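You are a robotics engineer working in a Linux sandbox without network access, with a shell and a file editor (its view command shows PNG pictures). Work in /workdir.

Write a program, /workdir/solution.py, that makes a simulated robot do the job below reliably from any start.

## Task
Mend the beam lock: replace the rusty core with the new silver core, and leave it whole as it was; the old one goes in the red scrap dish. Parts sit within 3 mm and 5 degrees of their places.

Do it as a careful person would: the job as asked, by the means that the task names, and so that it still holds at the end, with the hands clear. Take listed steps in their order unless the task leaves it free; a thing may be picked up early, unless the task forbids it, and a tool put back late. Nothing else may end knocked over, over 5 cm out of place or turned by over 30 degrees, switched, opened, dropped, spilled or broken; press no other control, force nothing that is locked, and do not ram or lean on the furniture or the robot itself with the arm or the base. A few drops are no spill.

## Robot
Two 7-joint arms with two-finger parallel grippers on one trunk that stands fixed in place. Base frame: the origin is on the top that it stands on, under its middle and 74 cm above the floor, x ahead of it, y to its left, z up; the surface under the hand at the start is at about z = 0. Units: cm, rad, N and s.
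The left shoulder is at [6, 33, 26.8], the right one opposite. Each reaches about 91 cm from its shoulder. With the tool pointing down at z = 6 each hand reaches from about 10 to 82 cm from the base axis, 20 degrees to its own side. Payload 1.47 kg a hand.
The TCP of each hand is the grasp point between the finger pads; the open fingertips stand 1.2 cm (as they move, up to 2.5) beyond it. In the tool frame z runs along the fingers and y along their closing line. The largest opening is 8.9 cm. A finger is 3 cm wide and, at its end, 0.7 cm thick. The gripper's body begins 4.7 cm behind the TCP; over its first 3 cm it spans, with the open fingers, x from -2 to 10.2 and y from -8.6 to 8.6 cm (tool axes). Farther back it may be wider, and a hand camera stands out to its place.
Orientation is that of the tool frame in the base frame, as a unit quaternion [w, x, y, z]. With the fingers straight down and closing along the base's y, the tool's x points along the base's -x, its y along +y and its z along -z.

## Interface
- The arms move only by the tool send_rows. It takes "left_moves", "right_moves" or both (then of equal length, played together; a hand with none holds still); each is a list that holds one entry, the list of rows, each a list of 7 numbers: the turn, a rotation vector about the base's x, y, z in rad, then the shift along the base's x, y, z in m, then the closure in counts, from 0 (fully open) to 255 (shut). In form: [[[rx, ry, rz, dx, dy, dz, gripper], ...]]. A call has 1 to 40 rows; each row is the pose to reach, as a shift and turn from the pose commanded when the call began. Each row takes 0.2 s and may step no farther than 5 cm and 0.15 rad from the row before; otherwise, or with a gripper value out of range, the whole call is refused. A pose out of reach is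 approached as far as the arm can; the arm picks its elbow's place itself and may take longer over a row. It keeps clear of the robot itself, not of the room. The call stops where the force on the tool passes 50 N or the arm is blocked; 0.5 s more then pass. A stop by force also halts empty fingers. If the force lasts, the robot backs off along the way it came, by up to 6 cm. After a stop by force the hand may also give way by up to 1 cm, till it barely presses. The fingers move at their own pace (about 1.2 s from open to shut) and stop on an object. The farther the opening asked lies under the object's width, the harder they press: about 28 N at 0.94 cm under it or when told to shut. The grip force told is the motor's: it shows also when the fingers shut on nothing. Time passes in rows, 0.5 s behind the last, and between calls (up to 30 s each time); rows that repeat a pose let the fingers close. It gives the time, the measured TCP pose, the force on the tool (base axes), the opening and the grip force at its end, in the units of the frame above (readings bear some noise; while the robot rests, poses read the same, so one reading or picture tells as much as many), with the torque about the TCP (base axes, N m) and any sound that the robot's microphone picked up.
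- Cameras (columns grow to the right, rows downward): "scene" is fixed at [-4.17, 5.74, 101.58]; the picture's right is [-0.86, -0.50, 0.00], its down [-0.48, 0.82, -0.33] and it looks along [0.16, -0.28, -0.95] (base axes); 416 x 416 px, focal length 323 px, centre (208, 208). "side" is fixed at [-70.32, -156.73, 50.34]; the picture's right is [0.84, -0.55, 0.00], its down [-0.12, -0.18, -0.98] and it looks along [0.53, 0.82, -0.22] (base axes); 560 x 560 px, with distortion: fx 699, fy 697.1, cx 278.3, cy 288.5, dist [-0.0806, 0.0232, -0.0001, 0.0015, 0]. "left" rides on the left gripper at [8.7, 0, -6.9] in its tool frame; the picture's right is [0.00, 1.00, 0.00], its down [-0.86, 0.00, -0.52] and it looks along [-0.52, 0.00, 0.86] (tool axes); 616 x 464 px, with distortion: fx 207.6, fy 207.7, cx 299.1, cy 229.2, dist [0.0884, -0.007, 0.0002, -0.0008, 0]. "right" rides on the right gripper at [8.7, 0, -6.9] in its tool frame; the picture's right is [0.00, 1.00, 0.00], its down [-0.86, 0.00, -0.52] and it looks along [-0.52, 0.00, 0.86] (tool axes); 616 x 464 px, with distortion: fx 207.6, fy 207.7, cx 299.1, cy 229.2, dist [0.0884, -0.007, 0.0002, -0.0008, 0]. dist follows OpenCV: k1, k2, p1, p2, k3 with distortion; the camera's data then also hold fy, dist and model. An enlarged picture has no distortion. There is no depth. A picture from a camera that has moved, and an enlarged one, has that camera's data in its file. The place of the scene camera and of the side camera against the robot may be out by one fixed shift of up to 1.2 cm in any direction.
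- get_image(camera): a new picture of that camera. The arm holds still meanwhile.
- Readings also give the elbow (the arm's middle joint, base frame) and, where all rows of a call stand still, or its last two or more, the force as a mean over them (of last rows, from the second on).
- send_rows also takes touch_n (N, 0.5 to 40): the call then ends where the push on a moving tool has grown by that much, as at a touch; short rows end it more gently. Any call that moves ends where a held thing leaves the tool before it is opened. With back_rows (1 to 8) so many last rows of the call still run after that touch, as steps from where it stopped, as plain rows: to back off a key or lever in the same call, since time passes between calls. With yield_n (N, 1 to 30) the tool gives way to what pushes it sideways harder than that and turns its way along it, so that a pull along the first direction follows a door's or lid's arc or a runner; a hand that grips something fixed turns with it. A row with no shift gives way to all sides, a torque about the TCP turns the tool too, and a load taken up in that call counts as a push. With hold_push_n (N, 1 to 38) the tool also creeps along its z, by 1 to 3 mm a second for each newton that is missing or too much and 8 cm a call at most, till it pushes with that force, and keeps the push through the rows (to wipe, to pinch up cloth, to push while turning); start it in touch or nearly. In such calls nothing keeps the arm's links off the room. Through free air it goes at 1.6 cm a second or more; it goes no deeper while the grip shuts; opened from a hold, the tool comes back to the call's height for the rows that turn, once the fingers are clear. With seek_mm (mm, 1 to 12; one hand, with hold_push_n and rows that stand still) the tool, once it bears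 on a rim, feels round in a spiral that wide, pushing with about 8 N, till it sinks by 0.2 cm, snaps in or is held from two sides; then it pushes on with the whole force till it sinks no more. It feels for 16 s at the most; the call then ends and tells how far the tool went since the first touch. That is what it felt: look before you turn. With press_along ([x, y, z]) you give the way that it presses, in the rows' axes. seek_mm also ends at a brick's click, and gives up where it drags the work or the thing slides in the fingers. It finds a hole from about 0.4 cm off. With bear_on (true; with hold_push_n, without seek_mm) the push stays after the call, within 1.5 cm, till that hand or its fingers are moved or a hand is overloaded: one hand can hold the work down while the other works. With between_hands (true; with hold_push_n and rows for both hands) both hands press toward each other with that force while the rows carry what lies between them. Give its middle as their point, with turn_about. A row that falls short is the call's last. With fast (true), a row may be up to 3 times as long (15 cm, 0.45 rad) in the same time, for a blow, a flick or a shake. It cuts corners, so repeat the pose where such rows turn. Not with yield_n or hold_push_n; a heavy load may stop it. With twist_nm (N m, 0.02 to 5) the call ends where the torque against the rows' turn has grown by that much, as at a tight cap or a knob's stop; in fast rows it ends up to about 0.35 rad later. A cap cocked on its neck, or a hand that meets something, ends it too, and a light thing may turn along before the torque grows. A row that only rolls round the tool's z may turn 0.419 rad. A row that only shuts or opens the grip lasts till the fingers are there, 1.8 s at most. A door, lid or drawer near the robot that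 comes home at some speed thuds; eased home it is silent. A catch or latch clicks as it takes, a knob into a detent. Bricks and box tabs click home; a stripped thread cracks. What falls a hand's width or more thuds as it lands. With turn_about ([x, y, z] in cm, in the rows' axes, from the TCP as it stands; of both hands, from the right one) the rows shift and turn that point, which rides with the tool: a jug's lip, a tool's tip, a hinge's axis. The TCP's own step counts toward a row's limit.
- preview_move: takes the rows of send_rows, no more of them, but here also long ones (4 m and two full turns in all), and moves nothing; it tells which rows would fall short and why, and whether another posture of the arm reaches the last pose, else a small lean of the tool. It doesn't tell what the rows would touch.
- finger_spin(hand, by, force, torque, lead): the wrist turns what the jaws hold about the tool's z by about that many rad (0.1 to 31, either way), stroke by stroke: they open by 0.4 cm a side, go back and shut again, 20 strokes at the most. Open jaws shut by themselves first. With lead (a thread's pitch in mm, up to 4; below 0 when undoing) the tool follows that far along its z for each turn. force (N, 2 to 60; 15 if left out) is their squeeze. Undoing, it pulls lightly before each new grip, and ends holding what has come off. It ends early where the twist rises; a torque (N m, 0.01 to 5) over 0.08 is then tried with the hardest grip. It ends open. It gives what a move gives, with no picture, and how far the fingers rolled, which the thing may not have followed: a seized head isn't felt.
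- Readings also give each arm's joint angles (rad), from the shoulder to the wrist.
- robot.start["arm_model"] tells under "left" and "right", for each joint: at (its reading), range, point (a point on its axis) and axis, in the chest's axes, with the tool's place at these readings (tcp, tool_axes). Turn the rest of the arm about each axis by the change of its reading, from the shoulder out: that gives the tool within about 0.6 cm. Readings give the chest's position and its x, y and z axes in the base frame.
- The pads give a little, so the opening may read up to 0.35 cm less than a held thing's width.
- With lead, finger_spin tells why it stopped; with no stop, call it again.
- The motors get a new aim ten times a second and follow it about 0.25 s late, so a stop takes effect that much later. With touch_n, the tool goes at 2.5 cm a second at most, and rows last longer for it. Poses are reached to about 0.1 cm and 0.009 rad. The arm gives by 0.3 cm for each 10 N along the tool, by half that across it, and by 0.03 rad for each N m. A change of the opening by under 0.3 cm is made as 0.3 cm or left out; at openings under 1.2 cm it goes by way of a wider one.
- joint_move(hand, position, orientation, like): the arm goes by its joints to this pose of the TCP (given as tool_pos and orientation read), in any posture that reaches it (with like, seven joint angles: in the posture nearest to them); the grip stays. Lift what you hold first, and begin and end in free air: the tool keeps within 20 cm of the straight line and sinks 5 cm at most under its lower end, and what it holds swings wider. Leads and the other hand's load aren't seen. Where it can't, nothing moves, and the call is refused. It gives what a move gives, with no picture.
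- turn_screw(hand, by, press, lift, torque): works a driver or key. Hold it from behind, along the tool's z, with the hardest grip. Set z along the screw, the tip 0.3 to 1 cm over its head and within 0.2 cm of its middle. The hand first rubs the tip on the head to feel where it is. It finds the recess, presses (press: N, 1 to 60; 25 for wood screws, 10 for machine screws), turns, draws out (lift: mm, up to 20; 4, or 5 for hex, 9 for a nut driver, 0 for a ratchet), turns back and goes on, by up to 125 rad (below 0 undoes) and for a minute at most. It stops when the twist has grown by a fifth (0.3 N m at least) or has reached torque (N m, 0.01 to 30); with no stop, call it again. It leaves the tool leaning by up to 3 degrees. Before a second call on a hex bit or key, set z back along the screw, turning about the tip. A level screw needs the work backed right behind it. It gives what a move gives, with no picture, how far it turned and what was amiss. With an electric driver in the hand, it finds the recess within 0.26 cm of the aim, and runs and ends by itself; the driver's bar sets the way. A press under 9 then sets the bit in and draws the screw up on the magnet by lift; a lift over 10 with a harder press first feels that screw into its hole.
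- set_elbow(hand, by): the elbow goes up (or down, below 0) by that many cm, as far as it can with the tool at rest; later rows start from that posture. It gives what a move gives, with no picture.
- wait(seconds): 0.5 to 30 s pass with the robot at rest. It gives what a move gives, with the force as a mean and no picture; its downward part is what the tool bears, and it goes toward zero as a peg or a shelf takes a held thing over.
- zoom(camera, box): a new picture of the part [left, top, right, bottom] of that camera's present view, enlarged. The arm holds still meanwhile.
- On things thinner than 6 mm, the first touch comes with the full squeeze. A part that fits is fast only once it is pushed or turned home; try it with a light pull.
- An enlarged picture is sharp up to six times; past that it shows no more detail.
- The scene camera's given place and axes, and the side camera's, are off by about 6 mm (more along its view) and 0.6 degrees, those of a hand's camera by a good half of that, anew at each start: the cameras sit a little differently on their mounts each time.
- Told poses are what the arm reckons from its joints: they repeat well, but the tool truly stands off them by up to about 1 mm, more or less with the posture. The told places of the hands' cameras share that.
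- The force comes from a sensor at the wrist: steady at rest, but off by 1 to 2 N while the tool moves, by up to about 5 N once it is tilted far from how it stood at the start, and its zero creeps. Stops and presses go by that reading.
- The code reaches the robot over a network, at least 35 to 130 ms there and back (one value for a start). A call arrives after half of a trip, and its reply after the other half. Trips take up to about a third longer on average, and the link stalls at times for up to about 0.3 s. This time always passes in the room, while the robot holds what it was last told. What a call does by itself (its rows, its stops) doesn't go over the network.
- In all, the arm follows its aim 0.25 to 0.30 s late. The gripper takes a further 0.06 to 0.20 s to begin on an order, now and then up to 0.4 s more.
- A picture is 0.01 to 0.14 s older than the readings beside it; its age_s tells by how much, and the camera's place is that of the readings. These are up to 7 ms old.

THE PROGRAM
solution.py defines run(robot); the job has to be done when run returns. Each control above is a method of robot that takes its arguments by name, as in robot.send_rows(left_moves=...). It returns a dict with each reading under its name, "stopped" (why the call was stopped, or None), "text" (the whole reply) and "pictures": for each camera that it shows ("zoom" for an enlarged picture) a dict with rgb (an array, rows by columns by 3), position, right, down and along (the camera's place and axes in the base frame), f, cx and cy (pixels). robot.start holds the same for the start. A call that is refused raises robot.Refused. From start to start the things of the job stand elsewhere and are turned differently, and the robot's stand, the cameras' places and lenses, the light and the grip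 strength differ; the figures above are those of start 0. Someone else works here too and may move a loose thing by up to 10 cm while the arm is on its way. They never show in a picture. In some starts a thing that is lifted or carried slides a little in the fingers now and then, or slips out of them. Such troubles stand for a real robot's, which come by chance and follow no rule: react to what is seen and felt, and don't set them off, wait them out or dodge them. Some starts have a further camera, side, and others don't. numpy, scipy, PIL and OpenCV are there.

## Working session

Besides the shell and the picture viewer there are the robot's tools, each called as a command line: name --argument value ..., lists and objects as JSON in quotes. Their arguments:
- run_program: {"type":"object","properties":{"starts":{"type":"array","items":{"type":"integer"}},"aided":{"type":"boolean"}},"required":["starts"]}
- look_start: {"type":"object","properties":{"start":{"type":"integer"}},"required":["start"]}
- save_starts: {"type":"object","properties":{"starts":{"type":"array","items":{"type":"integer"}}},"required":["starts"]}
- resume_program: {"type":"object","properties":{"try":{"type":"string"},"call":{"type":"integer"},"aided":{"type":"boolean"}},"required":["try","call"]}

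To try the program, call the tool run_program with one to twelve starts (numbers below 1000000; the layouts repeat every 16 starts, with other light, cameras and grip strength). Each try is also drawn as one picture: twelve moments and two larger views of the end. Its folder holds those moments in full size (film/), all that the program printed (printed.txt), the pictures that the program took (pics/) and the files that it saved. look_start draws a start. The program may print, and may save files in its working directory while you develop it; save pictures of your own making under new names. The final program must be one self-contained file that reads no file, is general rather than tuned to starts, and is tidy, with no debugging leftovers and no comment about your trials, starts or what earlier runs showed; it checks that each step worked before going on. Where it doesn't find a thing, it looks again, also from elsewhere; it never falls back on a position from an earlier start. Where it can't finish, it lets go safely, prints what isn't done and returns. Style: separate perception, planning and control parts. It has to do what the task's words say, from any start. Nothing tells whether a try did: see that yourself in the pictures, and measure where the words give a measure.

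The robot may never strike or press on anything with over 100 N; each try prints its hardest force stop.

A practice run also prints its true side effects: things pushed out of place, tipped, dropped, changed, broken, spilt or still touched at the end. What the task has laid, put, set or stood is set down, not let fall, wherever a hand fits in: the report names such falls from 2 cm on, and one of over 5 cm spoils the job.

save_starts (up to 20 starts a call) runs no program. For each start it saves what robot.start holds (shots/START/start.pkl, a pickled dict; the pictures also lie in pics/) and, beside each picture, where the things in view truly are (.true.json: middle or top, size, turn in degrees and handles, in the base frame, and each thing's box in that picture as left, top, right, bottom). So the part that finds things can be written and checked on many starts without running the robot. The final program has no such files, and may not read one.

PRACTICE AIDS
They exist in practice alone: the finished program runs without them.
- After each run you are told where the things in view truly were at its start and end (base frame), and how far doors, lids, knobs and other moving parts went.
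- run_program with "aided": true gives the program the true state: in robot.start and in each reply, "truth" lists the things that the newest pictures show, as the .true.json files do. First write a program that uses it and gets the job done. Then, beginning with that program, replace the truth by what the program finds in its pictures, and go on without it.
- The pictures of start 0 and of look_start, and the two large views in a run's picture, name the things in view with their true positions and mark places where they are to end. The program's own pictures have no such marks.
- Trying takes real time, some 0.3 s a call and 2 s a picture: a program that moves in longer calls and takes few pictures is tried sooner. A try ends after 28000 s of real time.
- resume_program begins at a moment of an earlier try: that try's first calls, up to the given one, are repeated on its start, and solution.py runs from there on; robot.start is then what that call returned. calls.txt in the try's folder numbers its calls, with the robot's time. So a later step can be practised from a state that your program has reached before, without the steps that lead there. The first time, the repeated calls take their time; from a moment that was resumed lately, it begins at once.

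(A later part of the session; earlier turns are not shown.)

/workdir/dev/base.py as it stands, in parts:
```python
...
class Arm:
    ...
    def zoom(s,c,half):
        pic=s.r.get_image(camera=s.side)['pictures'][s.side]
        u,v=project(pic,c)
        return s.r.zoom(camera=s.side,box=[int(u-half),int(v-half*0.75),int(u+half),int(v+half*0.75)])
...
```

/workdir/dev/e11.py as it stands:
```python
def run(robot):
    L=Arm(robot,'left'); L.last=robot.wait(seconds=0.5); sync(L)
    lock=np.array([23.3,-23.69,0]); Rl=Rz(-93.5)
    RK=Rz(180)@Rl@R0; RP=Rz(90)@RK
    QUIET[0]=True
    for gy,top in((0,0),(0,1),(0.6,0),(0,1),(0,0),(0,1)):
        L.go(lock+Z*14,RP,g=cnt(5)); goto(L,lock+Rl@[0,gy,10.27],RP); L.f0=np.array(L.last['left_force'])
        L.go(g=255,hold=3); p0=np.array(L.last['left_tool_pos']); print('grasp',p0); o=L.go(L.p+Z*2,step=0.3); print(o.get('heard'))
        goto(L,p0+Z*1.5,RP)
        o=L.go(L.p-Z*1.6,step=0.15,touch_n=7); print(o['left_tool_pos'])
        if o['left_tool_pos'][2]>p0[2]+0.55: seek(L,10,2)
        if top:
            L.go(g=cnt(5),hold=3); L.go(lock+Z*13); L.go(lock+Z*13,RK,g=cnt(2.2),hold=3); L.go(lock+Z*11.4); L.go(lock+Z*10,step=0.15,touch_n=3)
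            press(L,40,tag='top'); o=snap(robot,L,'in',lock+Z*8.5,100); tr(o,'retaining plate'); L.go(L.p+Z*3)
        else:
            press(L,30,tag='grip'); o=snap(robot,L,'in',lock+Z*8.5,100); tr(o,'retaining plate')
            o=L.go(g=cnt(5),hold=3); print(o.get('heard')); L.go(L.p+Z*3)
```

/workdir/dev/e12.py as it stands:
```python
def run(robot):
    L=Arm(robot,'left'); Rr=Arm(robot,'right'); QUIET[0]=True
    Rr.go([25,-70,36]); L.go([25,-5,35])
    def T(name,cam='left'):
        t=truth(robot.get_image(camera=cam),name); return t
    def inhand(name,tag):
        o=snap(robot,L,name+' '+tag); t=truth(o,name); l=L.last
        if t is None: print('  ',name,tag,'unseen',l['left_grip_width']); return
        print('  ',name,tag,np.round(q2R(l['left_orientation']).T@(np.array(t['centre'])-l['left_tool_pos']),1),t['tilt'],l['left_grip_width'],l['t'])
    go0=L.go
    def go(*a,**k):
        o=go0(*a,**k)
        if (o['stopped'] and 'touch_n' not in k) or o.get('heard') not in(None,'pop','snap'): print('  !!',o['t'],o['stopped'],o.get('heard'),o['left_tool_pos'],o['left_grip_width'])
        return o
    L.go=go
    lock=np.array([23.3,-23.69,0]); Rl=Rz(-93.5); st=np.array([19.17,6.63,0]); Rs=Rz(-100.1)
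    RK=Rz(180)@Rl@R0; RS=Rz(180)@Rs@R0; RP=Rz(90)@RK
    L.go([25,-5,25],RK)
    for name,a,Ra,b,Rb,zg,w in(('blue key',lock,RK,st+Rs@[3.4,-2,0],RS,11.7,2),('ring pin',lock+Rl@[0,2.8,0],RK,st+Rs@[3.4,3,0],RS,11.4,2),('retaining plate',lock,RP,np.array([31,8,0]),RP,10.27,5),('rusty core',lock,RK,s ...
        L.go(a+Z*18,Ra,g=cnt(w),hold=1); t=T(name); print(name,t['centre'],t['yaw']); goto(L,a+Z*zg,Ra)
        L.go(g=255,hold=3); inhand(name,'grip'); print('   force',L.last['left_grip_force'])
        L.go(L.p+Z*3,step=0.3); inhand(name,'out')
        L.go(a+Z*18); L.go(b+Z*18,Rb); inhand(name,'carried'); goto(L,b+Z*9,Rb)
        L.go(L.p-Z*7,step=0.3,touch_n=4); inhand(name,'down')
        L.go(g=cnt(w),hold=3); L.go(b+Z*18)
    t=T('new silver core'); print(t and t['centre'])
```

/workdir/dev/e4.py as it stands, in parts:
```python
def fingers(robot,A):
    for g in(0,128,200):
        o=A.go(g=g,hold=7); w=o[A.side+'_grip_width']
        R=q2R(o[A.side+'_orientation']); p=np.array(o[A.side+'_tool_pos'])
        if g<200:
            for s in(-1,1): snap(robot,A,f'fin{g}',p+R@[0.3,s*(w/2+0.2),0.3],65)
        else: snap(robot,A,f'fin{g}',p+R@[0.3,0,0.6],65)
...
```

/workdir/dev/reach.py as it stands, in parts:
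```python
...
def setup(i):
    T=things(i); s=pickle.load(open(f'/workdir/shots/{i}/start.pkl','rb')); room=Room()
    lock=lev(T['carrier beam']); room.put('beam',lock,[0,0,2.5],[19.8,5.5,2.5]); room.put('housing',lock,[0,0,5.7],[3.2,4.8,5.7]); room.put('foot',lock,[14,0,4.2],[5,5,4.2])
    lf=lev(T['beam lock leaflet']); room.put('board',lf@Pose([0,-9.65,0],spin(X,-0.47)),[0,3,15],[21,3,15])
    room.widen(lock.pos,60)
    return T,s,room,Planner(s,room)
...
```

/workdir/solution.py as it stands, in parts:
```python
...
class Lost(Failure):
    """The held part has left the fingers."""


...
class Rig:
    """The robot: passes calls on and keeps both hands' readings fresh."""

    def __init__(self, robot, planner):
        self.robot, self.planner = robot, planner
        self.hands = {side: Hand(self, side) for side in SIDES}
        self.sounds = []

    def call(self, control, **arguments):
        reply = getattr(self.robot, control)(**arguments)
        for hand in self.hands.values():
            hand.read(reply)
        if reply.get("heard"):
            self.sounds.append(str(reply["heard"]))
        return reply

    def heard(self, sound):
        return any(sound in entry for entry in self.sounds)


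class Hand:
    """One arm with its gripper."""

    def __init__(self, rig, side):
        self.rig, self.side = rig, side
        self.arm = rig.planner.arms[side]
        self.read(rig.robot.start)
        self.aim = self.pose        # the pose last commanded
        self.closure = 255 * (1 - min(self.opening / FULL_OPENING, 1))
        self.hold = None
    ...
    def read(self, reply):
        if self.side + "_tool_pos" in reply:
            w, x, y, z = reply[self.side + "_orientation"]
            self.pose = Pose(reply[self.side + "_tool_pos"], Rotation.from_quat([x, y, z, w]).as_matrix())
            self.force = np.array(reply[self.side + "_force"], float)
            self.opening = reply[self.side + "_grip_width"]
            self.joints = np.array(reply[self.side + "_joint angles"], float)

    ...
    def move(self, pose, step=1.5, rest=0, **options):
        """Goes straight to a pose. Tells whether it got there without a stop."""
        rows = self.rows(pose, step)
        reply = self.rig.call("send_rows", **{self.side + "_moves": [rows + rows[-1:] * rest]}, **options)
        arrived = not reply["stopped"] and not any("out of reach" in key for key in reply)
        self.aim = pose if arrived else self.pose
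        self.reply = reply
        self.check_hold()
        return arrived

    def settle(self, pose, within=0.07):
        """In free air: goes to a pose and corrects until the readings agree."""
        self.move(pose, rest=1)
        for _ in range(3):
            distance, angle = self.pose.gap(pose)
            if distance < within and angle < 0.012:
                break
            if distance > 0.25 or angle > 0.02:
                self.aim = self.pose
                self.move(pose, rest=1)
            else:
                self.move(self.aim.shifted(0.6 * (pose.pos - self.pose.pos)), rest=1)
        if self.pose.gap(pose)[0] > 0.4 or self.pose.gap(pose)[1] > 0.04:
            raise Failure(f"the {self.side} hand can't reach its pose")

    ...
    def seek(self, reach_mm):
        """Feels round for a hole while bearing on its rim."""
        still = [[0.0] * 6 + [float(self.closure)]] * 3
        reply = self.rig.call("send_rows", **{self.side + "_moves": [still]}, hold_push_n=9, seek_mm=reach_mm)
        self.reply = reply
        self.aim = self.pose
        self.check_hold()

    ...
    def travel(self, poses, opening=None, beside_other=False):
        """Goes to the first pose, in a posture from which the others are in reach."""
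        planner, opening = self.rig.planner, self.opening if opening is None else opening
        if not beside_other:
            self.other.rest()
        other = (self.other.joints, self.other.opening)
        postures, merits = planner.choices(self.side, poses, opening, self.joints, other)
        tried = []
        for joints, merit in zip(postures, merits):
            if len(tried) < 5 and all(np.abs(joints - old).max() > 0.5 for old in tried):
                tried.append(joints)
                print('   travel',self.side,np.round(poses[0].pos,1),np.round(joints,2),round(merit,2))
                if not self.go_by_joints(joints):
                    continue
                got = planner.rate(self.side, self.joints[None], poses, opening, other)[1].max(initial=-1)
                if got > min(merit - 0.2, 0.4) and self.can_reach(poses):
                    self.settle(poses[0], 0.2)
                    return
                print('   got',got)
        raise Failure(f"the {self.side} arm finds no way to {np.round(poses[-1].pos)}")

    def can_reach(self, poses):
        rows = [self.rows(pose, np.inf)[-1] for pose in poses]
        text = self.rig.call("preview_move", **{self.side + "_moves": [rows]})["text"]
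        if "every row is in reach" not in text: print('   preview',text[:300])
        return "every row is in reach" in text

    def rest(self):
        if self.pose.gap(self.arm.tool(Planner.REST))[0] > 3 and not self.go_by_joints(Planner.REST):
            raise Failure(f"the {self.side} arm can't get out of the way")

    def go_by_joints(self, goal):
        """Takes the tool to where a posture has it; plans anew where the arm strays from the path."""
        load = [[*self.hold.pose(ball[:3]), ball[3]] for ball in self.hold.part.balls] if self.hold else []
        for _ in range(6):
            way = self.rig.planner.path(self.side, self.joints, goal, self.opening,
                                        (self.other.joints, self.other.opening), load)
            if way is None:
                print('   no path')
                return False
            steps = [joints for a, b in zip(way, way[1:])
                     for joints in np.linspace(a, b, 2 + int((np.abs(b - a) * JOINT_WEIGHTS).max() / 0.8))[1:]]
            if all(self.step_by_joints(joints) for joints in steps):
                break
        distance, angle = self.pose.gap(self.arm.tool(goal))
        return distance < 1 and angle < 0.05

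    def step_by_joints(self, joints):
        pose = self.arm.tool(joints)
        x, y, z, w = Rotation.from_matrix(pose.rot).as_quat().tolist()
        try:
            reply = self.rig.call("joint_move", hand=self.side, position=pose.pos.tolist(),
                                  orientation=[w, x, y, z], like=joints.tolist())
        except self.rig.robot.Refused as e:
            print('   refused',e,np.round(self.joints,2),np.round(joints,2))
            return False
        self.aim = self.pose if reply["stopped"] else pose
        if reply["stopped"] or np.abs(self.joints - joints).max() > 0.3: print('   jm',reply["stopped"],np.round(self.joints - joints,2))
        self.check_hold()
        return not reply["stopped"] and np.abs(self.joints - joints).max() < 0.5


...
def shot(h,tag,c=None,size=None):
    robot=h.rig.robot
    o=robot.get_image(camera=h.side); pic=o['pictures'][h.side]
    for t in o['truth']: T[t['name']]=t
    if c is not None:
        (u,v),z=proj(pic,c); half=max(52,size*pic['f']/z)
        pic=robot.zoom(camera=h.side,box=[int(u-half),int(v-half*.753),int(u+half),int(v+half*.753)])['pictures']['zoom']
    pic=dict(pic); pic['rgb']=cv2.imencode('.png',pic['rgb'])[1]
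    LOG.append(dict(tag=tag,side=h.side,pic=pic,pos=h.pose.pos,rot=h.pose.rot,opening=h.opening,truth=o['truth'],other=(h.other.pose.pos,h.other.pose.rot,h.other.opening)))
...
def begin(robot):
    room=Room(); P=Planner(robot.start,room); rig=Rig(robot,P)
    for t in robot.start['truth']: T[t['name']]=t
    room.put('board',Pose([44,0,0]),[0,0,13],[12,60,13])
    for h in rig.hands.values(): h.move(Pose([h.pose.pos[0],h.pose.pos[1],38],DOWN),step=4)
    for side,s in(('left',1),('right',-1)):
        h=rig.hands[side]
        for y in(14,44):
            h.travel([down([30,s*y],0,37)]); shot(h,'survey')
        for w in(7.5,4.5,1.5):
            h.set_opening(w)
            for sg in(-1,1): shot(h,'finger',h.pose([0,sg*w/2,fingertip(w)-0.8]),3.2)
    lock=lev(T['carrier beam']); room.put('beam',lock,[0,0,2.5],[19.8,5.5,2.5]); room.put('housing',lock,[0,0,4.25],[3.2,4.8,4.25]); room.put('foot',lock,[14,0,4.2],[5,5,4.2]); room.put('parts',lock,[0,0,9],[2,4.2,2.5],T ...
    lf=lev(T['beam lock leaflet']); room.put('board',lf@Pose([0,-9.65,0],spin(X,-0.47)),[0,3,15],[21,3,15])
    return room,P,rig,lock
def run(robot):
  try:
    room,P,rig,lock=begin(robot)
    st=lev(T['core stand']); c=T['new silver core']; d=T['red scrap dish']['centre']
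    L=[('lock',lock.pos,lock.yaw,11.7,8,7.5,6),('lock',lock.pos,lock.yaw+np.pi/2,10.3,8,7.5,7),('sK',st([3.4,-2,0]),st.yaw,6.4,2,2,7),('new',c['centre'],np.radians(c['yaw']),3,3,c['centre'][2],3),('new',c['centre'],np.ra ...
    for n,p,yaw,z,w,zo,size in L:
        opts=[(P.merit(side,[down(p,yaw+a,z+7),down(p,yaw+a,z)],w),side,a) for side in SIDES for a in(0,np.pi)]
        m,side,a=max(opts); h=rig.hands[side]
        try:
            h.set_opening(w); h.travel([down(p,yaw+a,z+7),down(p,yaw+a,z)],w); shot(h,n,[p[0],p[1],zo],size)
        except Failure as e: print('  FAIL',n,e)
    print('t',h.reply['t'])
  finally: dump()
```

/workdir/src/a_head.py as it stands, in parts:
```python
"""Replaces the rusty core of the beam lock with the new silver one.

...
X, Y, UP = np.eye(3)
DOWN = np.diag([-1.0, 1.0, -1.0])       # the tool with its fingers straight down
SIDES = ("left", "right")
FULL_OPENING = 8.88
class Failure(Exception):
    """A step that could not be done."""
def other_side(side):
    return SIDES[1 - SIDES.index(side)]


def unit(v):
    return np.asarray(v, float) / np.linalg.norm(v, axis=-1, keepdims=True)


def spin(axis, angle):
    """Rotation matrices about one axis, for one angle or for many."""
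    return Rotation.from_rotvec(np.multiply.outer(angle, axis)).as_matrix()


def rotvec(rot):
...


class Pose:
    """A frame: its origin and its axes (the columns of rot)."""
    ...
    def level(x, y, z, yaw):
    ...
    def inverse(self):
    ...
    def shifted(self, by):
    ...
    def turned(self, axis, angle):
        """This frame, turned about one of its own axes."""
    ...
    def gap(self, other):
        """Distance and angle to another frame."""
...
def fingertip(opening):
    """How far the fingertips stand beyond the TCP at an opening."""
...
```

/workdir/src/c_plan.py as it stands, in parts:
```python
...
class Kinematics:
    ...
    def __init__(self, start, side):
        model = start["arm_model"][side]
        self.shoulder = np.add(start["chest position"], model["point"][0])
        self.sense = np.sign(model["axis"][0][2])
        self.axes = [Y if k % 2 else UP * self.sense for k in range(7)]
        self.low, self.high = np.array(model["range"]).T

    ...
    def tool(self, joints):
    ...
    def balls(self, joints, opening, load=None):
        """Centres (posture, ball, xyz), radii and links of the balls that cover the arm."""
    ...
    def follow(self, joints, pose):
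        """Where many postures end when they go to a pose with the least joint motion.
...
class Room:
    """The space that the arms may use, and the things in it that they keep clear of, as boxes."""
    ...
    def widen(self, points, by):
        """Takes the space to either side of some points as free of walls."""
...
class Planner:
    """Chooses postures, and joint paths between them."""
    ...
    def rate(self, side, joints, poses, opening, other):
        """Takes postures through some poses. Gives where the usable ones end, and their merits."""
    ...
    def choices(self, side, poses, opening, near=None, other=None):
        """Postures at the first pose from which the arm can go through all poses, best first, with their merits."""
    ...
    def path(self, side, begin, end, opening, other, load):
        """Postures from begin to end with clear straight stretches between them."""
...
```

View /workdir/dev/m.png

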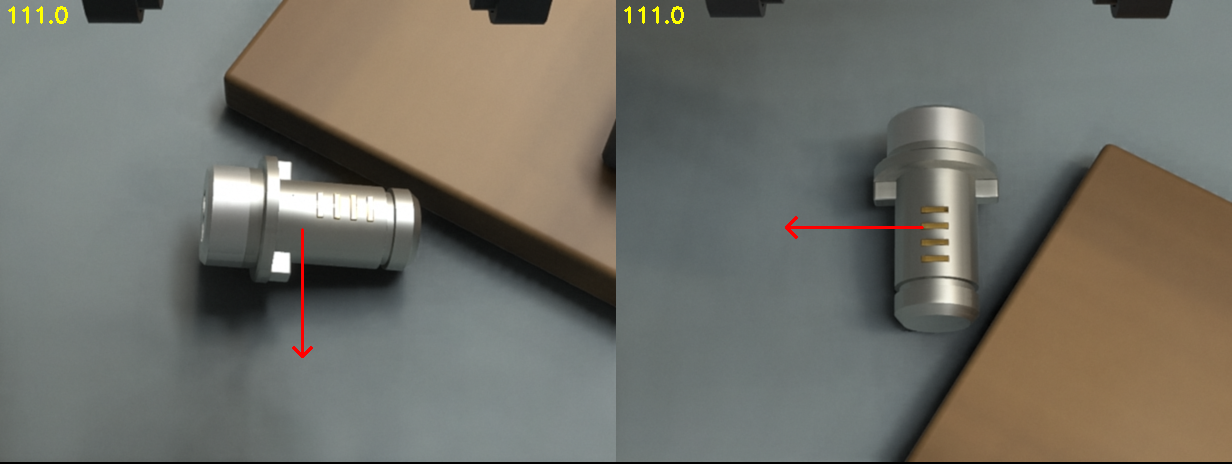

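```bash
cd /workdir; cat > dev/meet.py <<'E'
import sys; sys.path.insert(0,'/workdir/dev')
from reach import *
for lay in (0,6,13):
  T,s,room,P=setup(lay)
  for A in SIDES:
    B=other_side(A); sg=1 if A=='left' else -1
    for pos in([24,0,20],[28,0,24]):
      for al in(35,45,55):
        a=np.radians(al); d=np.array([0,sg*np.cos(a),-np.sin(a)]); zA=np.array([0,-sg*np.sin(a),-np.cos(a)])
        out=f'{lay} {A} {pos} {al}'
        for flip in(1,-1):
            xA=flip*d; RA=np.c_[xA,np.cross(zA,xA),zA]; pA=Pose(np.array(pos)-1.75*zA,RA)
            j,m=P.choices(A,[pA.shifted(-5*zA),pA],1.2); out+=' | A%+d %.2f B'%(flip,m.max(initial=-1))
            if not len(j): continue
            jA=P.arms[A].follow(j[:1],pA)[0][0]
            for roll in range(4):
                RB=np.c_[zA,np.cross(d,zA),d]@spin(UP,roll*np.pi/2); pB=Pose(np.array(pos)-5.04*d,RB)
                out+=' %.2f'%P.choices(B,[pB.shifted(-6*d),pB],2.8,None,(jA,1.2))[1].max(initial=-1)
        print(out)
E
python dev/meet.py
```

```text
0 left [24, 0, 20] 35 | A+1 1.00 B 0.91 0.87 0.86 0.78 | A-1 0.95 B 0.91 0.44 -0.05 0.44
0 left [24, 0, 20] 45 | A+1 0.81 B 0.91 0.88 0.91 0.88 | A-1 0.96 B 0.91 0.44 -0.05 0.44
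0 left [24, 0, 20] 55 | A+1 0.38 B 0.91 0.88 0.91 0.88 | A-1 0.44 B 0.91 0.44 -0.05 0.44
0 left [28, 0, 24] 35 | A+1 1.00 B 0.91 0.88 0.91 0.88 | A-1 1.00 B 0.91 0.44 -0.05 0.44
0 left [28, 0, 24] 45 | A+1 1.00 B 0.91 0.88 0.91 0.88 | A-1 1.00 B 0.91 0.44 -0.05 0.44
0 left [28, 0, 24] 55 | A+1 0.34 B 0.91 0.88 0.91 0.88 | A-1 0.88 B 0.91 0.44 -0.05 0.44
0 right [24, 0, 20] 35 | A+1 1.00 B 0.91 0.65 0.53 0.87 | A-1 1.00 B 0.91 0.44 -0.05 0.44
0 right [24, 0, 20] 45 | A+1 0.91 B 0.91 0.88 0.91 0.88 | A-1 0.95 B 0.91 0.44 -0.05 0.44
0 right [24, 0, 20] 55 | A+1 0.94 B 0.91 0.88 0.91 0.88 | A-1 0.88 B 0.91 0.44 -0.05 0.44
0 right [28, 0, 24] 35 | A+1 1.00 B 0.91 0.88 0.91 0.88 | A-1 1.00 B 0.91 0.44 -0.05 0.44
0 right [28, 0, 24] 45 | A+1 1.00 B 0.91 0.88 0.91 0.88 | A-1 1.00 B 0.91 0.44 -0.05 0.44
0 right [28, 0, 24] 55 | A+1 0.92 B 0.91 0.88 0.91 0.88 | A-1 0.96 B 0.91 0.44 -0.05 0.44
6 left [24, 0, 20] 35 | A+1 1.00 B 0.91 0.88 0.86 0.78 | A-1 1.00 B 0.91 0.44 -0.05 0.44
6 left [24, 0, 20] 45 | A+1 0.81 B 0.91 0.88 0.91 0.88 | A-1 0.96 B 0.91 0.44 -0.05 0.44
6 left [24, 0, 20] 55 | A+1 0.38 B 0.91 0.88 0.91 0.88 | A-1 0.45 B 0.91 0.44 -0.05 0.44
6 left [28, 0, 24] 35 | A+1 1.00 B 0.91 0.88 0.91 0.88 | A-1 1.00 B 0.91 0.44 -0.05 0.44
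6 left [28, 0, 24] 45 | A+1 1.00 B 0.91 0.88 0.91 0.88 | A-1 1.00 B 0.91 0.44 -0.05 0.44
6 left [28, 0, 24] 55 | A+1 0.73 B 0.91 0.88 0.91 0.88 | A-1 0.96 B 0.91 0.44 -0.05 0.44
6 right [24, 0, 20] 35 | A+1 1.00 B 0.91 0.65 0.75 0.88 | A-1 1.00 B 0.91 0.44 -0.05 0.44
6 right [24, 0, 20] 45 | A+1 0.91 B 0.91 0.88 0.91 0.88 | A-1 0.96 B 0.91 0.44 -0.05 0.44
6 right [24, 0, 20] 55 | A+1 0.94 B 0.91 0.88 0.91 0.88 | A-1 0.88 B 0.91 0.44 -0.05 0.44
6 right [28, 0, 24] 35 | A+1 1.00 B 0.91 0.88 0.91 0.88 | A-1 1.00 B 0.91 0.44 -0.05 0.44
6 right [28, 0, 24] 45 | A+1 1.00 B 0.91 0.88 0.91 0.88 | A-1 1.00 B 0.91 0.44 -0.05 0.44
6 right [28, 0, 24] 55 | A+1 0.92 B 0.91 0.88 0.91 0.88 | A-1 0.96 B 0.91 0.44 -0.05 0.44
13 left [24, 0, 20] 35 | A+1 1.00 B 0.91 0.87 0.86 0.78 | A-1 1.00 B 0.91 0.44 -0.05 0.44
13 left [24, 0, 20] 45 | A+1 0.91 B 0.91 0.88 0.91 0.88 | A-1 0.95 B 0.91 0.44 -0.05 0.44
13 left [24, 0, 20] 55 | A+1 0.94 B 0.91 0.88 0.91 0.88 | A-1 0.88 B 0.91 0.44 -0.05 0.44
13 left [28, 0, 24] 35 | A+1 1.00 B 0.91 0.88 0.91 0.88 | A-1 1.00 B 0.91 0.44 -0.05 0.44
13 left [28, 0, 24] 45 | A+1 1.00 B 0.91 0.88 0.91 0.88 | A-1 1.00 B 0.91 0.44 -0.05 0.44
13 left [28, 0, 24] 55 | A+1 0.92 B 0.91 0.88 0.91 0.88 | A-1 0.96 B 0.91 0.44 -0.05 0.44
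13 right [24, 0, 20] 35 | A+1 1.00 B 0.91 0.78 0.86 0.87 | A-1 1.00 B 0.91 0.44 -0.05 0.44
13 right [24, 0, 20] 45 | A+1 0.91 B 0.91 0.88 0.91 0.88 | A-1 0.95 B 0.91 0.44 -0.05 0.44
13 right [24, 0, 20] 55 | A+1 0.94 B 0.91 0.88 0.91 0.88 | A-1 0.88 B 0.91 0.44 -0.05 0.44
13 right [28, 0, 24] 35 | A+1 1.00 B 0.91 0.88 0.91 0.88 | A-1 1.00 B 0.91 0.44 -0.05 0.44
13 right [28, 0, 24] 45 | A+1 1.00 B 0.91 0.88 0.91 0.88 | A-1 1.00 B 0.91 0.44 -0.05 0.44
13 right [28, 0, 24] 55 | A+1 0.92 B 0.91 0.88 0.91 0.88 | A-1 0.96 B 0.91 0.44 -0.05 0.44
```

```bash
cd /workdir; python dev/show.py '016_start13' 2 1 survey
```

```text
(no output)
```

View /workdir/dev/m.png

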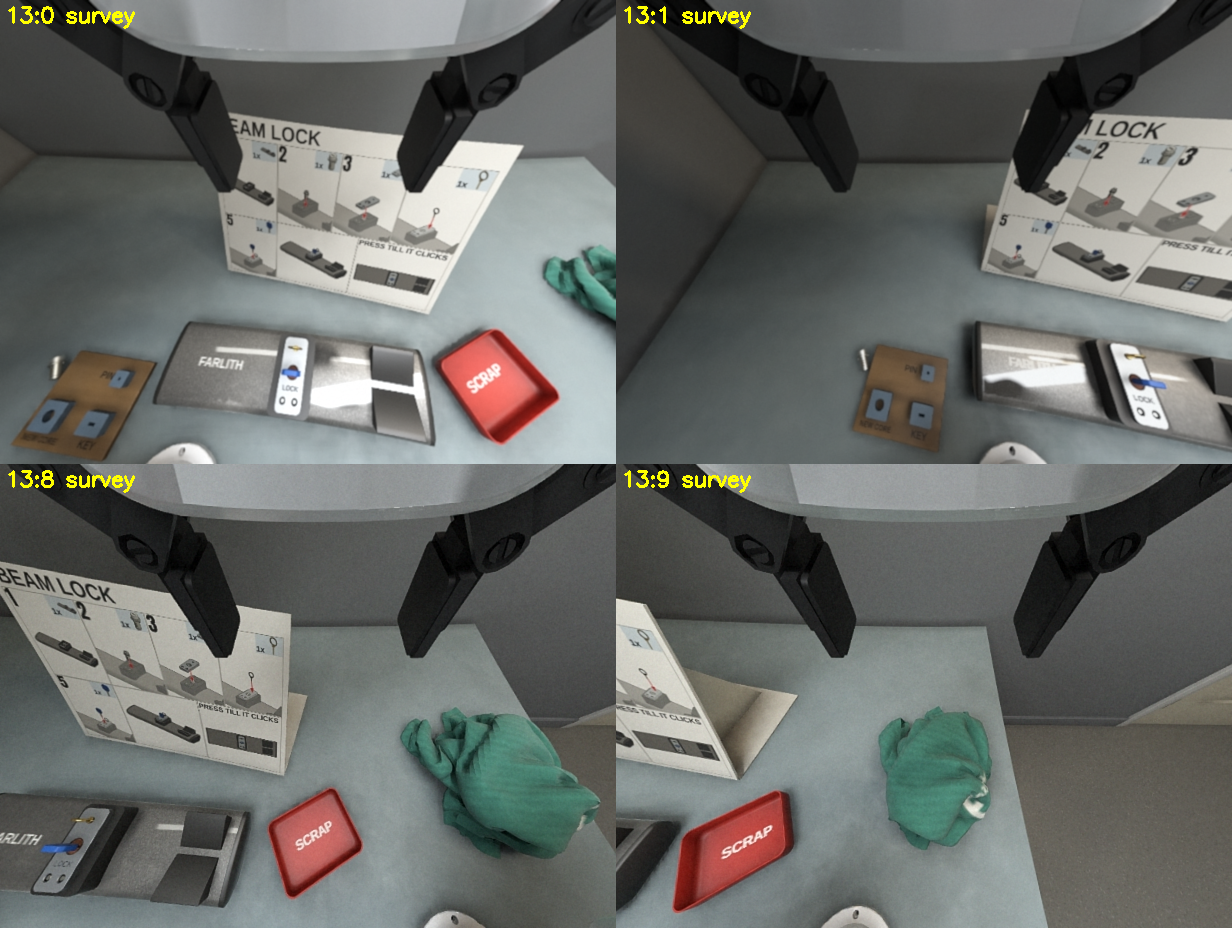

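```bash
cd /workdir; cat > src/d_control.py <<'E'


# =============================================================================
# Control
# =============================================================================

class Lost(Failure):
    """The held part has left the fingers."""


class Struck(Failure):
    """A travelling arm has met something."""


class Rig:
    """The robot: passes calls on and keeps both hands' readings fresh."""

    def __init__(self, robot, planner):
        self.robot, self.planner = robot, planner
        self.hands = {side: Hand(self, side) for side in SIDES}
        self.sounds = ""

    def call(self, control, **arguments):
        reply = getattr(self.robot, control)(**arguments)
        for hand in self.hands.values():
            hand.read(reply)
        self.sounds += str(reply.get("heard") or "")
        return reply


class Hand:
    """One arm with its gripper."""

    def __init__(self, rig, side):
        self.rig, self.side = rig, side
        self.arm = rig.planner.arms[side]
        self.read(rig.robot.start)
        self.aim = self.pose        # the pose last commanded
        self.closure = 255 * (1 - min(self.opening / FULL_OPENING, 1))
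        self.part = None            # what it holds,
        self.hold = None            # that part's pose in the tool frame,
        self.width = None           # and the opening at which it was taken

    @property
    def other(self):
        return self.rig.hands[other_side(self.side)]

    def read(self, reply):
        if self.side + "_tool_pos" in reply:
            w, x, y, z = reply[self.side + "_orientation"]
            self.pose = Pose(reply[self.side + "_tool_pos"], Rotation.from_quat([x, y, z, w]).as_matrix())
            self.force = np.array(reply[self.side + "_force"], float)
            self.opening = reply[self.side + "_grip_width"]
            self.joints = np.array(reply[self.side + "_joint angles"], float)

    def check_hold(self):
        if self.part and self.opening < min(0.4 * self.width, self.width - 0.1):
            part, self.part = self.part, None
            part.pose = self.pose @ self.hold
            raise Lost(f"the {part.name} left the fingers")

    # ---- straight moves

    def rows(self, pose, step):
        shift, turn = pose.pos - self.aim.pos, rotvec(pose.rot @ self.aim.rot.T)
        count = int(np.clip(np.ceil(max(np.linalg.norm(shift) / step, np.linalg.norm(turn) / 0.1)), 1, 37))
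        return [[*map(float, np.r_[turn, shift / 100] * k / count), float(self.closure)] for k in range(1, count + 1)]

    def move(self, pose, step=1.5, rest=0, **options):
        """Goes straight to a pose. Tells whether it got there without a stop."""
        rows = self.rows(pose, step)
        reply = self.rig.call("send_rows", **{self.side + "_moves": [rows + rows[-1:] * rest]}, **options)
        arrived = not reply["stopped"] and not any("out of reach" in key for key in reply)
        self.aim = pose if arrived else self.pose
        self.check_hold()
        return arrived

    def slide(self, by, step=1.0, **options):
        return self.move(self.aim.shifted(by), step, **options)

    def settle(self, pose, within=0.07):
        """In free air: goes to a pose and corrects until the readings agree."""
        self.move(pose, rest=1)
        for _ in range(3):
            distance, angle = self.pose.gap(pose)
            if distance < within and angle < 0.012:
                break
            if distance > 0.25 or angle > 0.02:
                self.aim = self.pose
                self.move(pose, rest=1)
            else:
                self.move(self.aim.shifted(0.6 * (pose.pos - self.pose.pos)), rest=1)
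        if self.pose.gap(pose)[0] > 0.4 or self.pose.gap(pose)[1] > 0.04:
            raise Failure(f"the {self.side} hand can't reach its pose")

    # ---- the fingers

    def set_opening(self, opening):
        closure = float(np.clip(255 * (1 - opening / FULL_OPENING), 0, 255))
        if closure != self.closure:
            self.closure = closure
            self.move(self.aim, rest=2)

    def grasp(self, part, width):
        """Shuts on a part, and checks that the fingers stop at its width."""
        self.set_opening(0)
        if abs(self.opening - width) > max(0.12, 0.14 * width):
            return False
        self.part, self.hold, self.width = part, self.pose.inverse() @ part.pose, self.opening
        return True

    def release(self, opening):
        if self.part:
            self.part.pose, self.part = self.pose @ self.hold, None
        self.set_opening(opening)

    # ---- moves in contact

    def seek(self, reach_mm):
        """Feels round for a hole while bearing on its rim."""
        still = [[0.0] * 6 + [float(self.closure)]] * 3
        reply = self.rig.call("send_rows", **{self.side + "_moves": [still]}, hold_push_n=9, seek_mm=reach_mm)
        log('   seek', reply['stopped'], reply.get('heard'))
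        self.aim = self.pose
        self.check_hold()

    def press(self, limit, zero, floor):
        """Pushes down in small steps, easing off side loads, until a snap, a force limit or a height."""
        load = np.zeros(3)
        for _ in range(45):
            if "snap" in self.rig.sounds or load[2] > limit or self.pose.pos[2] < floor:
                break
            self.slide([0.02 * load[0], 0.02 * load[1], -0.12])
            load = self.force - zero
        log('   press', load, self.pose.pos[2] - floor, self.rig.sounds)
        self.move(self.pose)

    # ---- long moves

    def travel(self, poses, beside_other=False):
        """Goes to the first pose, in a posture from which the others are in reach."""
        planner = self.rig.planner
        if not beside_other:
            self.other.rest()
        other = (self.other.joints, self.other.opening)
        postures, merits = planner.choices(self.side, poses, self.opening, self.joints, other)
        tried = []
        for joints, merit in zip(postures, merits):
            if len(tried) < 5 and all(np.abs(joints - old).max() > 0.5 for old in tried):
                tried.append(joints)
                if not self.go_by_joints(joints):
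                    log('   no way', joints)
                    continue
                got = planner.rate(self.side, self.joints[None], poses, self.opening, other)[1].max(initial=-1)
                if got > min(merit - 0.2, 0.4) and self.can_reach(poses):
                    self.settle(poses[0], 0.2)
                    return
                log('   got', got, merit, joints, self.joints)
        raise Failure(f"the {self.side} arm finds no way to {np.round(poses[-1].pos)}")

    def can_reach(self, poses):
        rows = [self.rows(pose, np.inf)[-1] for pose in poses]
        text = self.rig.call("preview_move", **{self.side + "_moves": [rows]})["text"]
        if "every row is in reach" not in text: log('   preview', text[:300])
        return "every row is in reach" in text

    def rest(self):
        goal = np.r_[Planner.REST[:6], self.joints[6]]
        if np.abs(self.joints - goal).max() > 0.3 and not self.go_by_joints(goal):
            raise Failure(f"the {self.side} arm can't get out of the way")

    def go_by_joints(self, goal):
        """Takes the tool to where a posture has it; plans anew where the arm strays from the path."""
        load = [[*self.hold(ball[:3]), ball[3]] for ball in self.part.balls] if self.part else []
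        for _ in range(4):
            way = self.rig.planner.path(self.side, self.joints, goal, self.opening,
                                        (self.other.joints, self.other.opening), load)
            if way is None:
                return False
            steps = [joints for a, b in zip(way, way[1:])
                     for joints in np.linspace(a, b, 2 + int(np.abs((b - a) * STEP_WEIGHTS).max()))[1:]]
            if all(self.step_by_joints(joints) for joints in steps):
                break
        distance, angle = self.pose.gap(self.arm.tool(goal))
        return distance < 1 and angle < 0.05

    def step_by_joints(self, joints):
        pose, before = self.arm.tool(joints), self.pose
        x, y, z, w = Rotation.from_matrix(pose.rot).as_quat().tolist()
        try:
            reply = self.rig.call("joint_move", hand=self.side, position=pose.pos.tolist(),
                                  orientation=[w, x, y, z], like=joints.tolist())
        except self.rig.robot.Refused as e:
            log('   refused', e, self.joints, joints)
            return False
        self.aim = self.pose if reply["stopped"] else pose
        if reply["stopped"] or np.abs(self.joints - joints).max() > 0.3: log('   jm', reply["stopped"], self.joints - joints)
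        self.check_hold()
        if reply["stopped"]:
            ahead = unit(pose.pos - before.pos)
            self.rig.planner.room.put(f"struck {len(self.rig.planner.room.boxes)}", self.pose, [0, 0, 0], [2, 2, 2])
            self.slide(-8 * ahead, touch_n=10)
            raise Struck(f"the {self.side} arm met something at {np.round(self.pose.pos)}")
        return np.abs(self.joints - joints).max() < 0.5


STEP_WEIGHTS = np.array([1.25, 1.25, 1.25, 1.25, 1, 1, 0.6])
E
cat > dev/aid2.py <<'E'

import pickle
np.set_printoptions(precision=2,suppress=True,linewidth=160)
def log(*a): print(*[round(float(x),2) if isinstance(x,(float,np.floating)) else x for x in a])
def lev(t,z=0): return Pose.level(*t['centre'][:2],z,np.radians(t['yaw']))
def down(p,yaw,z): return Pose([p[0],p[1],z],spin(UP,yaw)@DOWN)
def proj(pic,P):
    d=np.asarray(P,float)-pic['position']; z=d@pic['along']; x=d@pic['right']/z; y=d@pic['down']/z
    r2=x*x+y*y; k=1+pic['dist'][0]*r2+pic['dist'][1]*r2*r2
    return np.array([pic['f']*x*k+pic['cx'],pic['f']*y*k+pic['cy']]),z
LOG=[];T={};LENS={}
def keep(h,tag,pic,truth):
    pic=dict(pic); pic['rgb']=cv2.imencode('.png',pic['rgb'])[1]
    LOG.append(dict(tag=tag,side=h.side,pic=pic,pos=h.pose.pos,rot=h.pose.rot,opening=h.opening,truth=truth,other=(h.other.pose.pos,h.other.pose.rot,h.other.opening),hold=(h.part.name,h.hold.pos,h.hold.rot) if h.part else None))
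def shot(h,tag,*zooms,full=False):
    robot=h.rig.robot
    o=robot.get_image(camera=h.side); pic=o['pictures'][h.side]
    for t in o['truth']: T[t['name']]=t
    if full or not zooms: keep(h,tag+' full',pic,o['truth'])
    for k,(c,size) in enumerate(zooms):
        (u,v),z=proj(pic,c); half=max(52,size*pic['f']/z)
        u=np.clip(u,half,616-half); v=np.clip(v,half*.753,464-half*.753)
        keep(h,f'{tag} z{k}',robot.zoom(camera=h.side,box=[int(u-half),int(v-half*.753),int(u+half),int(v+half*.753)])['pictures']['zoom'],o['truth'])
def dump(): pickle.dump(LOG,open('log.pkl','wb'))
class Part:
    def __init__(s,name,width,opening,tcp,turn,seat,depth,balls,length):
        s.name,s.width,s.opening,s.seat,s.depth,s.balls,s.length=name,width,opening,Pose(seat),depth,np.array(balls,float),length
        s.grips=[Pose([0,0,tcp],spin(UP,turn+a)@DOWN) for a in (0,np.pi)]; s.pose=None
KEY=Part('blue key',.6,2.4,5.55,0,[0,0,6.15],2.35,[[0,0,.5,.5],[0,0,2,.6]],5.3)
PIN=Part('ring pin',.24,2.0,5.2,0,[0,2.8,6.2],2.3,[[0,0,.4,.4],[0,0,2,.5]],4.7)
PLATE=Part('retaining plate',3.4,5,2.57,np.pi/2,[0,0,7.7],0.9,[[x,y,.6,.9] for x in(-1,1) for y in(-3.5,-2,0,2,3.5)],.8)
OLD=Part('rusty core',1.48,2.8,5.04,np.pi/2,[0,0,5.3],2.2,[[0,0,.6,.7],[0,0,2,1]],3.2)
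NEW=Part('new silver core',1.48,2.8,5.04,np.pi/2,[0,0,5.3],2.2,[[0,0,.6,.7],[0,0,2,1]],3.2)
def above(p,h=6): return [p.shifted(h*UP),p]
def begin(robot):
    room=Room(); P=Planner(robot.start,room); rig=Rig(robot,P)
    for t in robot.start['truth']: T[t['name']]=t
    for h in rig.hands.values(): room.widen(h.arm.balls(h.joints,h.opening)[0],5)
    room.put('board',Pose([44,0,0]),[0,0,13],[14,60,14])
    for h in rig.hands.values(): h.move(Pose([h.pose.pos[0],h.pose.pos[1],38],DOWN),step=4)
    for side,s in(('right',-1),('left',1)):
        h=rig.hands[side]
        for y in(33,10):
            h.travel([down([25,s*y],0,37)]); shot(h,'survey')
        for w in(7.5,4.5,1.5):
            h.set_opening(w)
            shot(h,'finger',*[(h.pose([0,sg*w/2,fingertip(w)-0.8]),3.2) for sg in(-1,1)])
    lock=lev(T['carrier beam']); room.put('beam',lock,[0,0,2.5],[19.8,5.5,2.5]); room.put('housing',lock,[0,0,4.25],[3.2,4.8,4.25]); room.put('foot',lock,[14,0,4.2],[5,5,4.2]); room.put('parts',lock,[0,0,9],[2,4.2,2.5],True)
    lf=lev(T['beam lock leaflet']); room.put('board',lf@Pose([0,-9.65,0],spin(X,-0.47)),[0,3,15],[21,3,15])
    st=lev(T['core stand']); room.put('stand',st,[0,0,.45],[6.5,5.5,.45]); room.put('sparts',st,[3.4,0,3],[1.6,4,3.2],True)
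    room.put('dish',lev(T['red scrap dish']),[0,0,1.5],[6.5,5,1.5])
    room.widen(lock.pos,60)
    return room,P,rig,lock
E
cat > dev/e16.py <<'E'
def choose(P,part,origin,target,sides=SIDES):
    o=[(min(P.merit(s,above(origin@g),part.opening),P.merit(s,above(target@g),part.opening))+.01*(k==0),s,k) for s in sides for k,g in enumerate(part.grips)]
    m,s,k=max(o); log(part.name,'by',s,k,m); return s,part.grips[k]
def take(h,part,g,find,size):
    h.set_opening(part.opening); h.travel(above(part.pose@g))
    shot(h,'take '+part.name,(part.pose([0,0,min(part.length,2.3)]),size),full=True); part.pose=find(); goal=part.pose@g
    h.settle(goal.shifted(3*UP)); assert h.move(goal,0.5,touch_n=6)
    assert h.grasp(part,part.width),h.opening
    h.rig.sounds=''; h.slide(1.2*UP,0.15); h.slide(4.8*UP); log('  pulled',h.rig.sounds,h.opening)
def put(h,part,find,depth,snap,size):
    seat=find(); inv=h.hold.inverse(); h.travel(above(seat@inv,depth+4))
    shot(h,'put '+part.name,(seat([0,0,depth]),size),(h.pose@h.hold)([0,0,min(part.length/2,1.6)]).tolist() and ((h.pose@h.hold)([0,0,min(part.length/2,1.6)]),5.5 if part is PLATE else 2.5),full=True)
    seat=find(); goal=seat@inv; h.settle(goal.shifted((depth+.7)*UP)); shot(h,'near '+part.name,(seat([0,0,depth+1]),5.5 if part is PLATE else 3.5)); zero=h.force; h.rig.sounds=''
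    if h.slide(-1.2*UP,0.1,touch_n=5): h.move(h.aim.shifted((goal.pos[2]-h.aim.pos[2]-.1)*UP),0.15,touch_n=5)
    left=h.pose.pos[2]-goal.pos[2]; log('  put',part.name,'left',left,h.rig.sounds)
    if depth and left>depth-.35:
        h.seek(4); left=h.pose.pos[2]-goal.pos[2]; log('  after seek',left)
    if snap: h.press(18,zero,goal.pos[2]-.25)
    else: h.move(h.pose)
    h.release(part.opening); h.aim=h.pose; h.slide(3.2*UP)
    if snap and 'snap' not in h.rig.sounds:
        top=down(seat.pos,(seat@part.grips[0]).yaw+np.pi*0,0); top=Pose([*seat.pos[:2],0],h.aim.rot)
        w=2.2 if part is PLATE else 0
        if part is PLATE: top=top.turned(UP,np.pi/2 if h.joints[6]<0 else -np.pi/2)
        h.set_opening(w); z=seat.pos[2]+part.length+fingertip(w); h.settle(top.shifted((z+1.2)*UP)); zero=h.force
        h.slide(-1.4*UP,0.15,touch_n=5); h.press(36,zero,z-.3); h.slide(3*UP)
    h.move(goal.shifted(6*UP)); shot(h,'done '+part.name,(seat([0,0,depth]),size))
def run(robot):
  try:
    room,P,rig,lock=begin(robot)
    LOCK=lambda:lev(T['carrier beam']); ST=lambda:lev(T['core stand'])
    for part,at in((KEY,[3.4,-2,.9]),(PIN,[3.4,3,.9])):
        part.pose=lock@part.seat; s,g=choose(P,part,part.pose,ST()@Pose(at)); h=rig.hands[s]
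        take(h,part,g,lambda:LOCK()@part.seat,6.5); put(h,part,lambda:ST()@Pose(at),1.4,False,8)
    spots=[lock@Pose([x,y,0],spin(UP,a)) for x in(-14,-7,0,7,14) for y in(10,11.5) for a in(np.pi/2,)]
    spot=max(spots,key=lambda p:min(room.distance(p([[x,y,4] for x in(-3.5,3.5) for y in(-4.2,4.2)]),True).min(),3.9)+P.merit('right' if lock.pos[1]<0 else 'left',above(p@PLATE.grips[0]),5))
    PLATE.pose=lock@PLATE.seat; s,g=choose(P,PLATE,PLATE.pose,spot); h=rig.hands[s]
    take(h,PLATE,g,lambda:LOCK()@PLATE.seat,6.5); put(h,PLATE,lambda:spot,0,False,7)
    OLD.pose=lock@OLD.seat; dish=lev(T['red scrap dish'],.4); dish=Pose(dish.pos,lock.rot); s,g=choose(P,OLD,OLD.pose,dish); h=rig.hands[s]
    take(h,OLD,g,lambda:LOCK()@OLD.seat,6.5); put(h,OLD,lambda:dish,0,False,9)
    # new core
    def lying():
        t=T['new silver core']; R=spin(UP,np.radians(t['yaw']))@spin(X,np.radians(t['tilt'])); return Pose(np.array(t['centre'])-1.6*R[:,2],R)
    def grip(flip):
        c=lying(); a=np.arctan2(c.rot[1,2],c.rot[0,2]); return down(c([0,0,0.05]),a+flip*np.pi,(0.9 if c.pos[2]>1.2 else 0)+.15+2.52)
    m,sa,flip=max((P.merit(s,above(grip(f)),2.2)+(0.3 if f==FLIP else 0),s,f) for s in SIDES for f in(0,1)); log('pick',sa,flip,m)
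    A=rig.hands[sa]; B=A.other; A.set_opening(2.2); A.travel(above(grip(flip)))
    shot(A,'lying',(lying()([0,0,1.6]),4),full=True); NEW.pose=lying(); goal=grip(flip); A.settle(goal.shifted(2.5*UP)); log(A.move(goal,0.3,touch_n=5),A.pose.pos-goal.pos)
    log(A.grasp(NEW,1.2),A.opening); A.slide(6*UP); shot(A,'picked',((A.pose@A.hold)([0,0,1.6]),3))
    sg=1 if sa=='left' else -1; d=unit([0,sg,-1]); zA=unit([0,-sg,-1]); xA=d*(-1 if flip else 1); pA=Pose(np.array([28,0,24])-1.75*zA,np.c_[xA,np.cross(zA,xA),zA])
    A.travel([pA]); NEW.pose=A.pose@A.hold
    g=max(NEW.grips,key=lambda g:(NEW.pose@g).rot[:,0]@zA); pB=NEW.pose@g; B.set_opening(2.8)
    B.travel([pB@Pose([0,0,-5]),pB],beside_other=True); shot(B,'meet',(NEW.pose([0,0,2.5]),3),full=True); shot(A,'meetA',(NEW.pose([0,0,2.5]),3),full=True); log(T['new silver core'],NEW.pose([0,0,1.6]))
    B.settle(pB@Pose([0,0,-2])); shot(B,'meet2',(NEW.pose([0,0,2.5]),3)); log(B.move(pB,0.3,touch_n=5),B.pose.gap(pB)); log(B.grasp(NEW,1.48),B.opening,A.force,B.force); shot(B,'both',(NEW.pose([0,0,2.5]),3))
    A.release(2.4); A.move(A.aim@Pose([0,0,-6])); shot(B,'got',(NEW.pose([0,0,1.6]),3)); log(T['new silver core'],(B.pose@B.hold)([0,0,1.6]),B.opening)
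    B.move(B.aim@Pose([0,0,-3]))
    a=max((0,np.pi),key=lambda a:P.merit(B.side,above((lock@NEW.seat).turned(UP,a)@B.hold.inverse()),1.5))
    put(B,NEW,lambda:(LOCK()@NEW.seat).turned(UP,a),2.2,True,6.5)
    PLATE.pose=lev(T['retaining plate']); s,g=choose(P,PLATE,PLATE.pose,lock@PLATE.seat); h=rig.hands[s]
    take(h,PLATE,g,lambda:lev(T['retaining plate']),7); put(h,PLATE,lambda:LOCK()@PLATE.seat,.9,True,6.5)
    for part,at in((PIN,[3.4,3,.9]),(KEY,[3.4,-2,.9])):
        part.pose=ST()@Pose(at); s,g=choose(P,part,part.pose,lock@part.seat); h=rig.hands[s]
        take(h,part,g,lambda:ST()@Pose(at),8); put(h,part,lambda:LOCK()@part.seat,part.depth,True,6.5)
  finally: dump()
FLIP=0
E
cat src/a_head.py src/c_plan.py src/d_control.py dev/aid2.py dev/e16.py > solution.py
```

```text
(no output)
```

run_program --starts '[0]' --aided true

```text
start 0: the program crashed; ended at 241 s after 231 calls; force stops 0; side effects: none; picture: runs/017_start0/film.png
truly, at the start (base frame, cm): carrier beam middle [23.3, -23.7, 4.2], turned -94.0 degrees; new silver core middle [19.4, 15.7, 0.9], turned 140.0 degrees; retaining plate middle [23.3, -23.7, 8.1], turned -94.0 degrees; ring pin middle [26.1, -23.9, 8.5], turned -94.0 degrees; blue key middle [23.3, -23.7, 8.8], turned -94.0 degrees; rusty core middle [23.3, -23.7, 6.9], turned -94.0 degrees; scrap dish top [15.0, -55.0, 0.4], turned -97.0 degrees; beam lock leaflet middle [45.4, -29.0, 13.3], turned -102.0 degrees; core stand middle [19.2, 6.6, 1.2], turned -100.0 degrees; red scrap dish middle [15.0, -55.0, 1.5], turned -97.0 degrees
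truly, at the end (base frame, cm): carrier beam middle [23.3, -23.7, 4.2], turned -94.0 degrees; new silver core middle [19.5, 16.0, 0.9], turned 129.0 degrees; retaining plate middle [35.7, -10.6, 0.4], turned -4.0 degrees; ring pin middle [21.3, 2.7, 3.2], turned -100.0 degrees; blue key middle [16.3, 3.6, 3.5], turned -100.0 degrees; rusty core middle [15.0, -55.0, 2.0], turned -94.0 degrees; scrap dish top [15.0, -55.0, 0.4], turned -97.0 degrees; core stand middle [19.2, 6.6, 1.2], turned -100.0 degrees; beam lock leaflet middle [45.4, -29.0, 13.3], turned -102.0 degrees
truly, parts that move: brown carton back bottom flap turns from 90 (shut) to 0 (open) degrees: 0 at the start, 0 to 0 on the way, 0 at the end; brown carton right bottom flap turns from 90 (shut) to 0 (open) degrees: -0 at the start, -0 to -0 on the way, -0 at the end; brown carton left bottom flap turns from 90 (shut) to 0 (open) degrees: 0 at the start, 0 to 0 on the way, 0 at the end; brown carton front bottom flap turns from 90 (shut) to 0 (open) degrees: 0 at the start, 0 to 0 on the way, 0 at the end
blue key by right 0 1.01
  pulled pop 0.6
  put blue key left -0.0 
ring pin by right 0 1.01
  pulled pop 0.24
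  put ring pin left -0.0 
retaining plate by right 0 0.06
  pulled pop 3.4
   refused it found no way there; nothing moved [ 2.49  0.57 -2.15  2.51 -1.72 -0.51  0.51] [ 2.69  0.38 -2.11  2.47 -1.04  0.06  1.23]
   refused it found no way there; nothing moved [ 2.49  0.57 -2.15  2.51 -1.72 -0.51  0.51] [ 2.59  0.39 -2.06  2.52 -1.14 -0.16  1.12]
   refused it found no way there; nothing moved [ 2.49  0.57 -2.15  2.51 -1.72 -0.51  0.51] [ 2.59  0.35 -2.07  2.49 -1.   -0.12  1.17]
   refused it found no way there; nothing moved [ 2.49  0.57 -2.15  2.51 -1.72 -0.51  0.51] [ 2.6   0.35 -2.05  2.52 -0.98 -0.14  1.24]
   no way [ 2.71  0.02 -2.06  2.59  0.03  0.56  2.27]
  put retaining plate left 0.01 
rusty core by right 1 1.0
  pulled pop 1.48
  put rusty core left 0.01 
pick right 0 1.3
False [ 0.   -0.02  0.76]
False 0.0
Traceback (most recent call last):
  File "solution.py", line 660, in run
    B.travel([pB@Pose([0,0,-5]),pB],beside_other=True); shot(B,'meet',(NEW.pose([0,0,2.5]),3),full=True); shot(A,'meetA',(NEW.pose([0,0,2.5]),3),full=True); log(T['new silver core'],NEW.pose([0,0,1.6]))
    ~~~~~~~~^^^^^^^^^^^^^^^^^^^^^^^^^^^^^^^^^^^^^^^^^^
  File "solution.py", line 506, in travel
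    raise Failure(f"the {self.side} arm finds no way to {np.round(poses[-1].pos)}")
<run_path>.Failure: the left arm finds no way to [28. -1. 25.]
```

```bash
cd /workdir; python dev/show.py '017_start0' 2 1 lying picked
```

```text
(no output)
```

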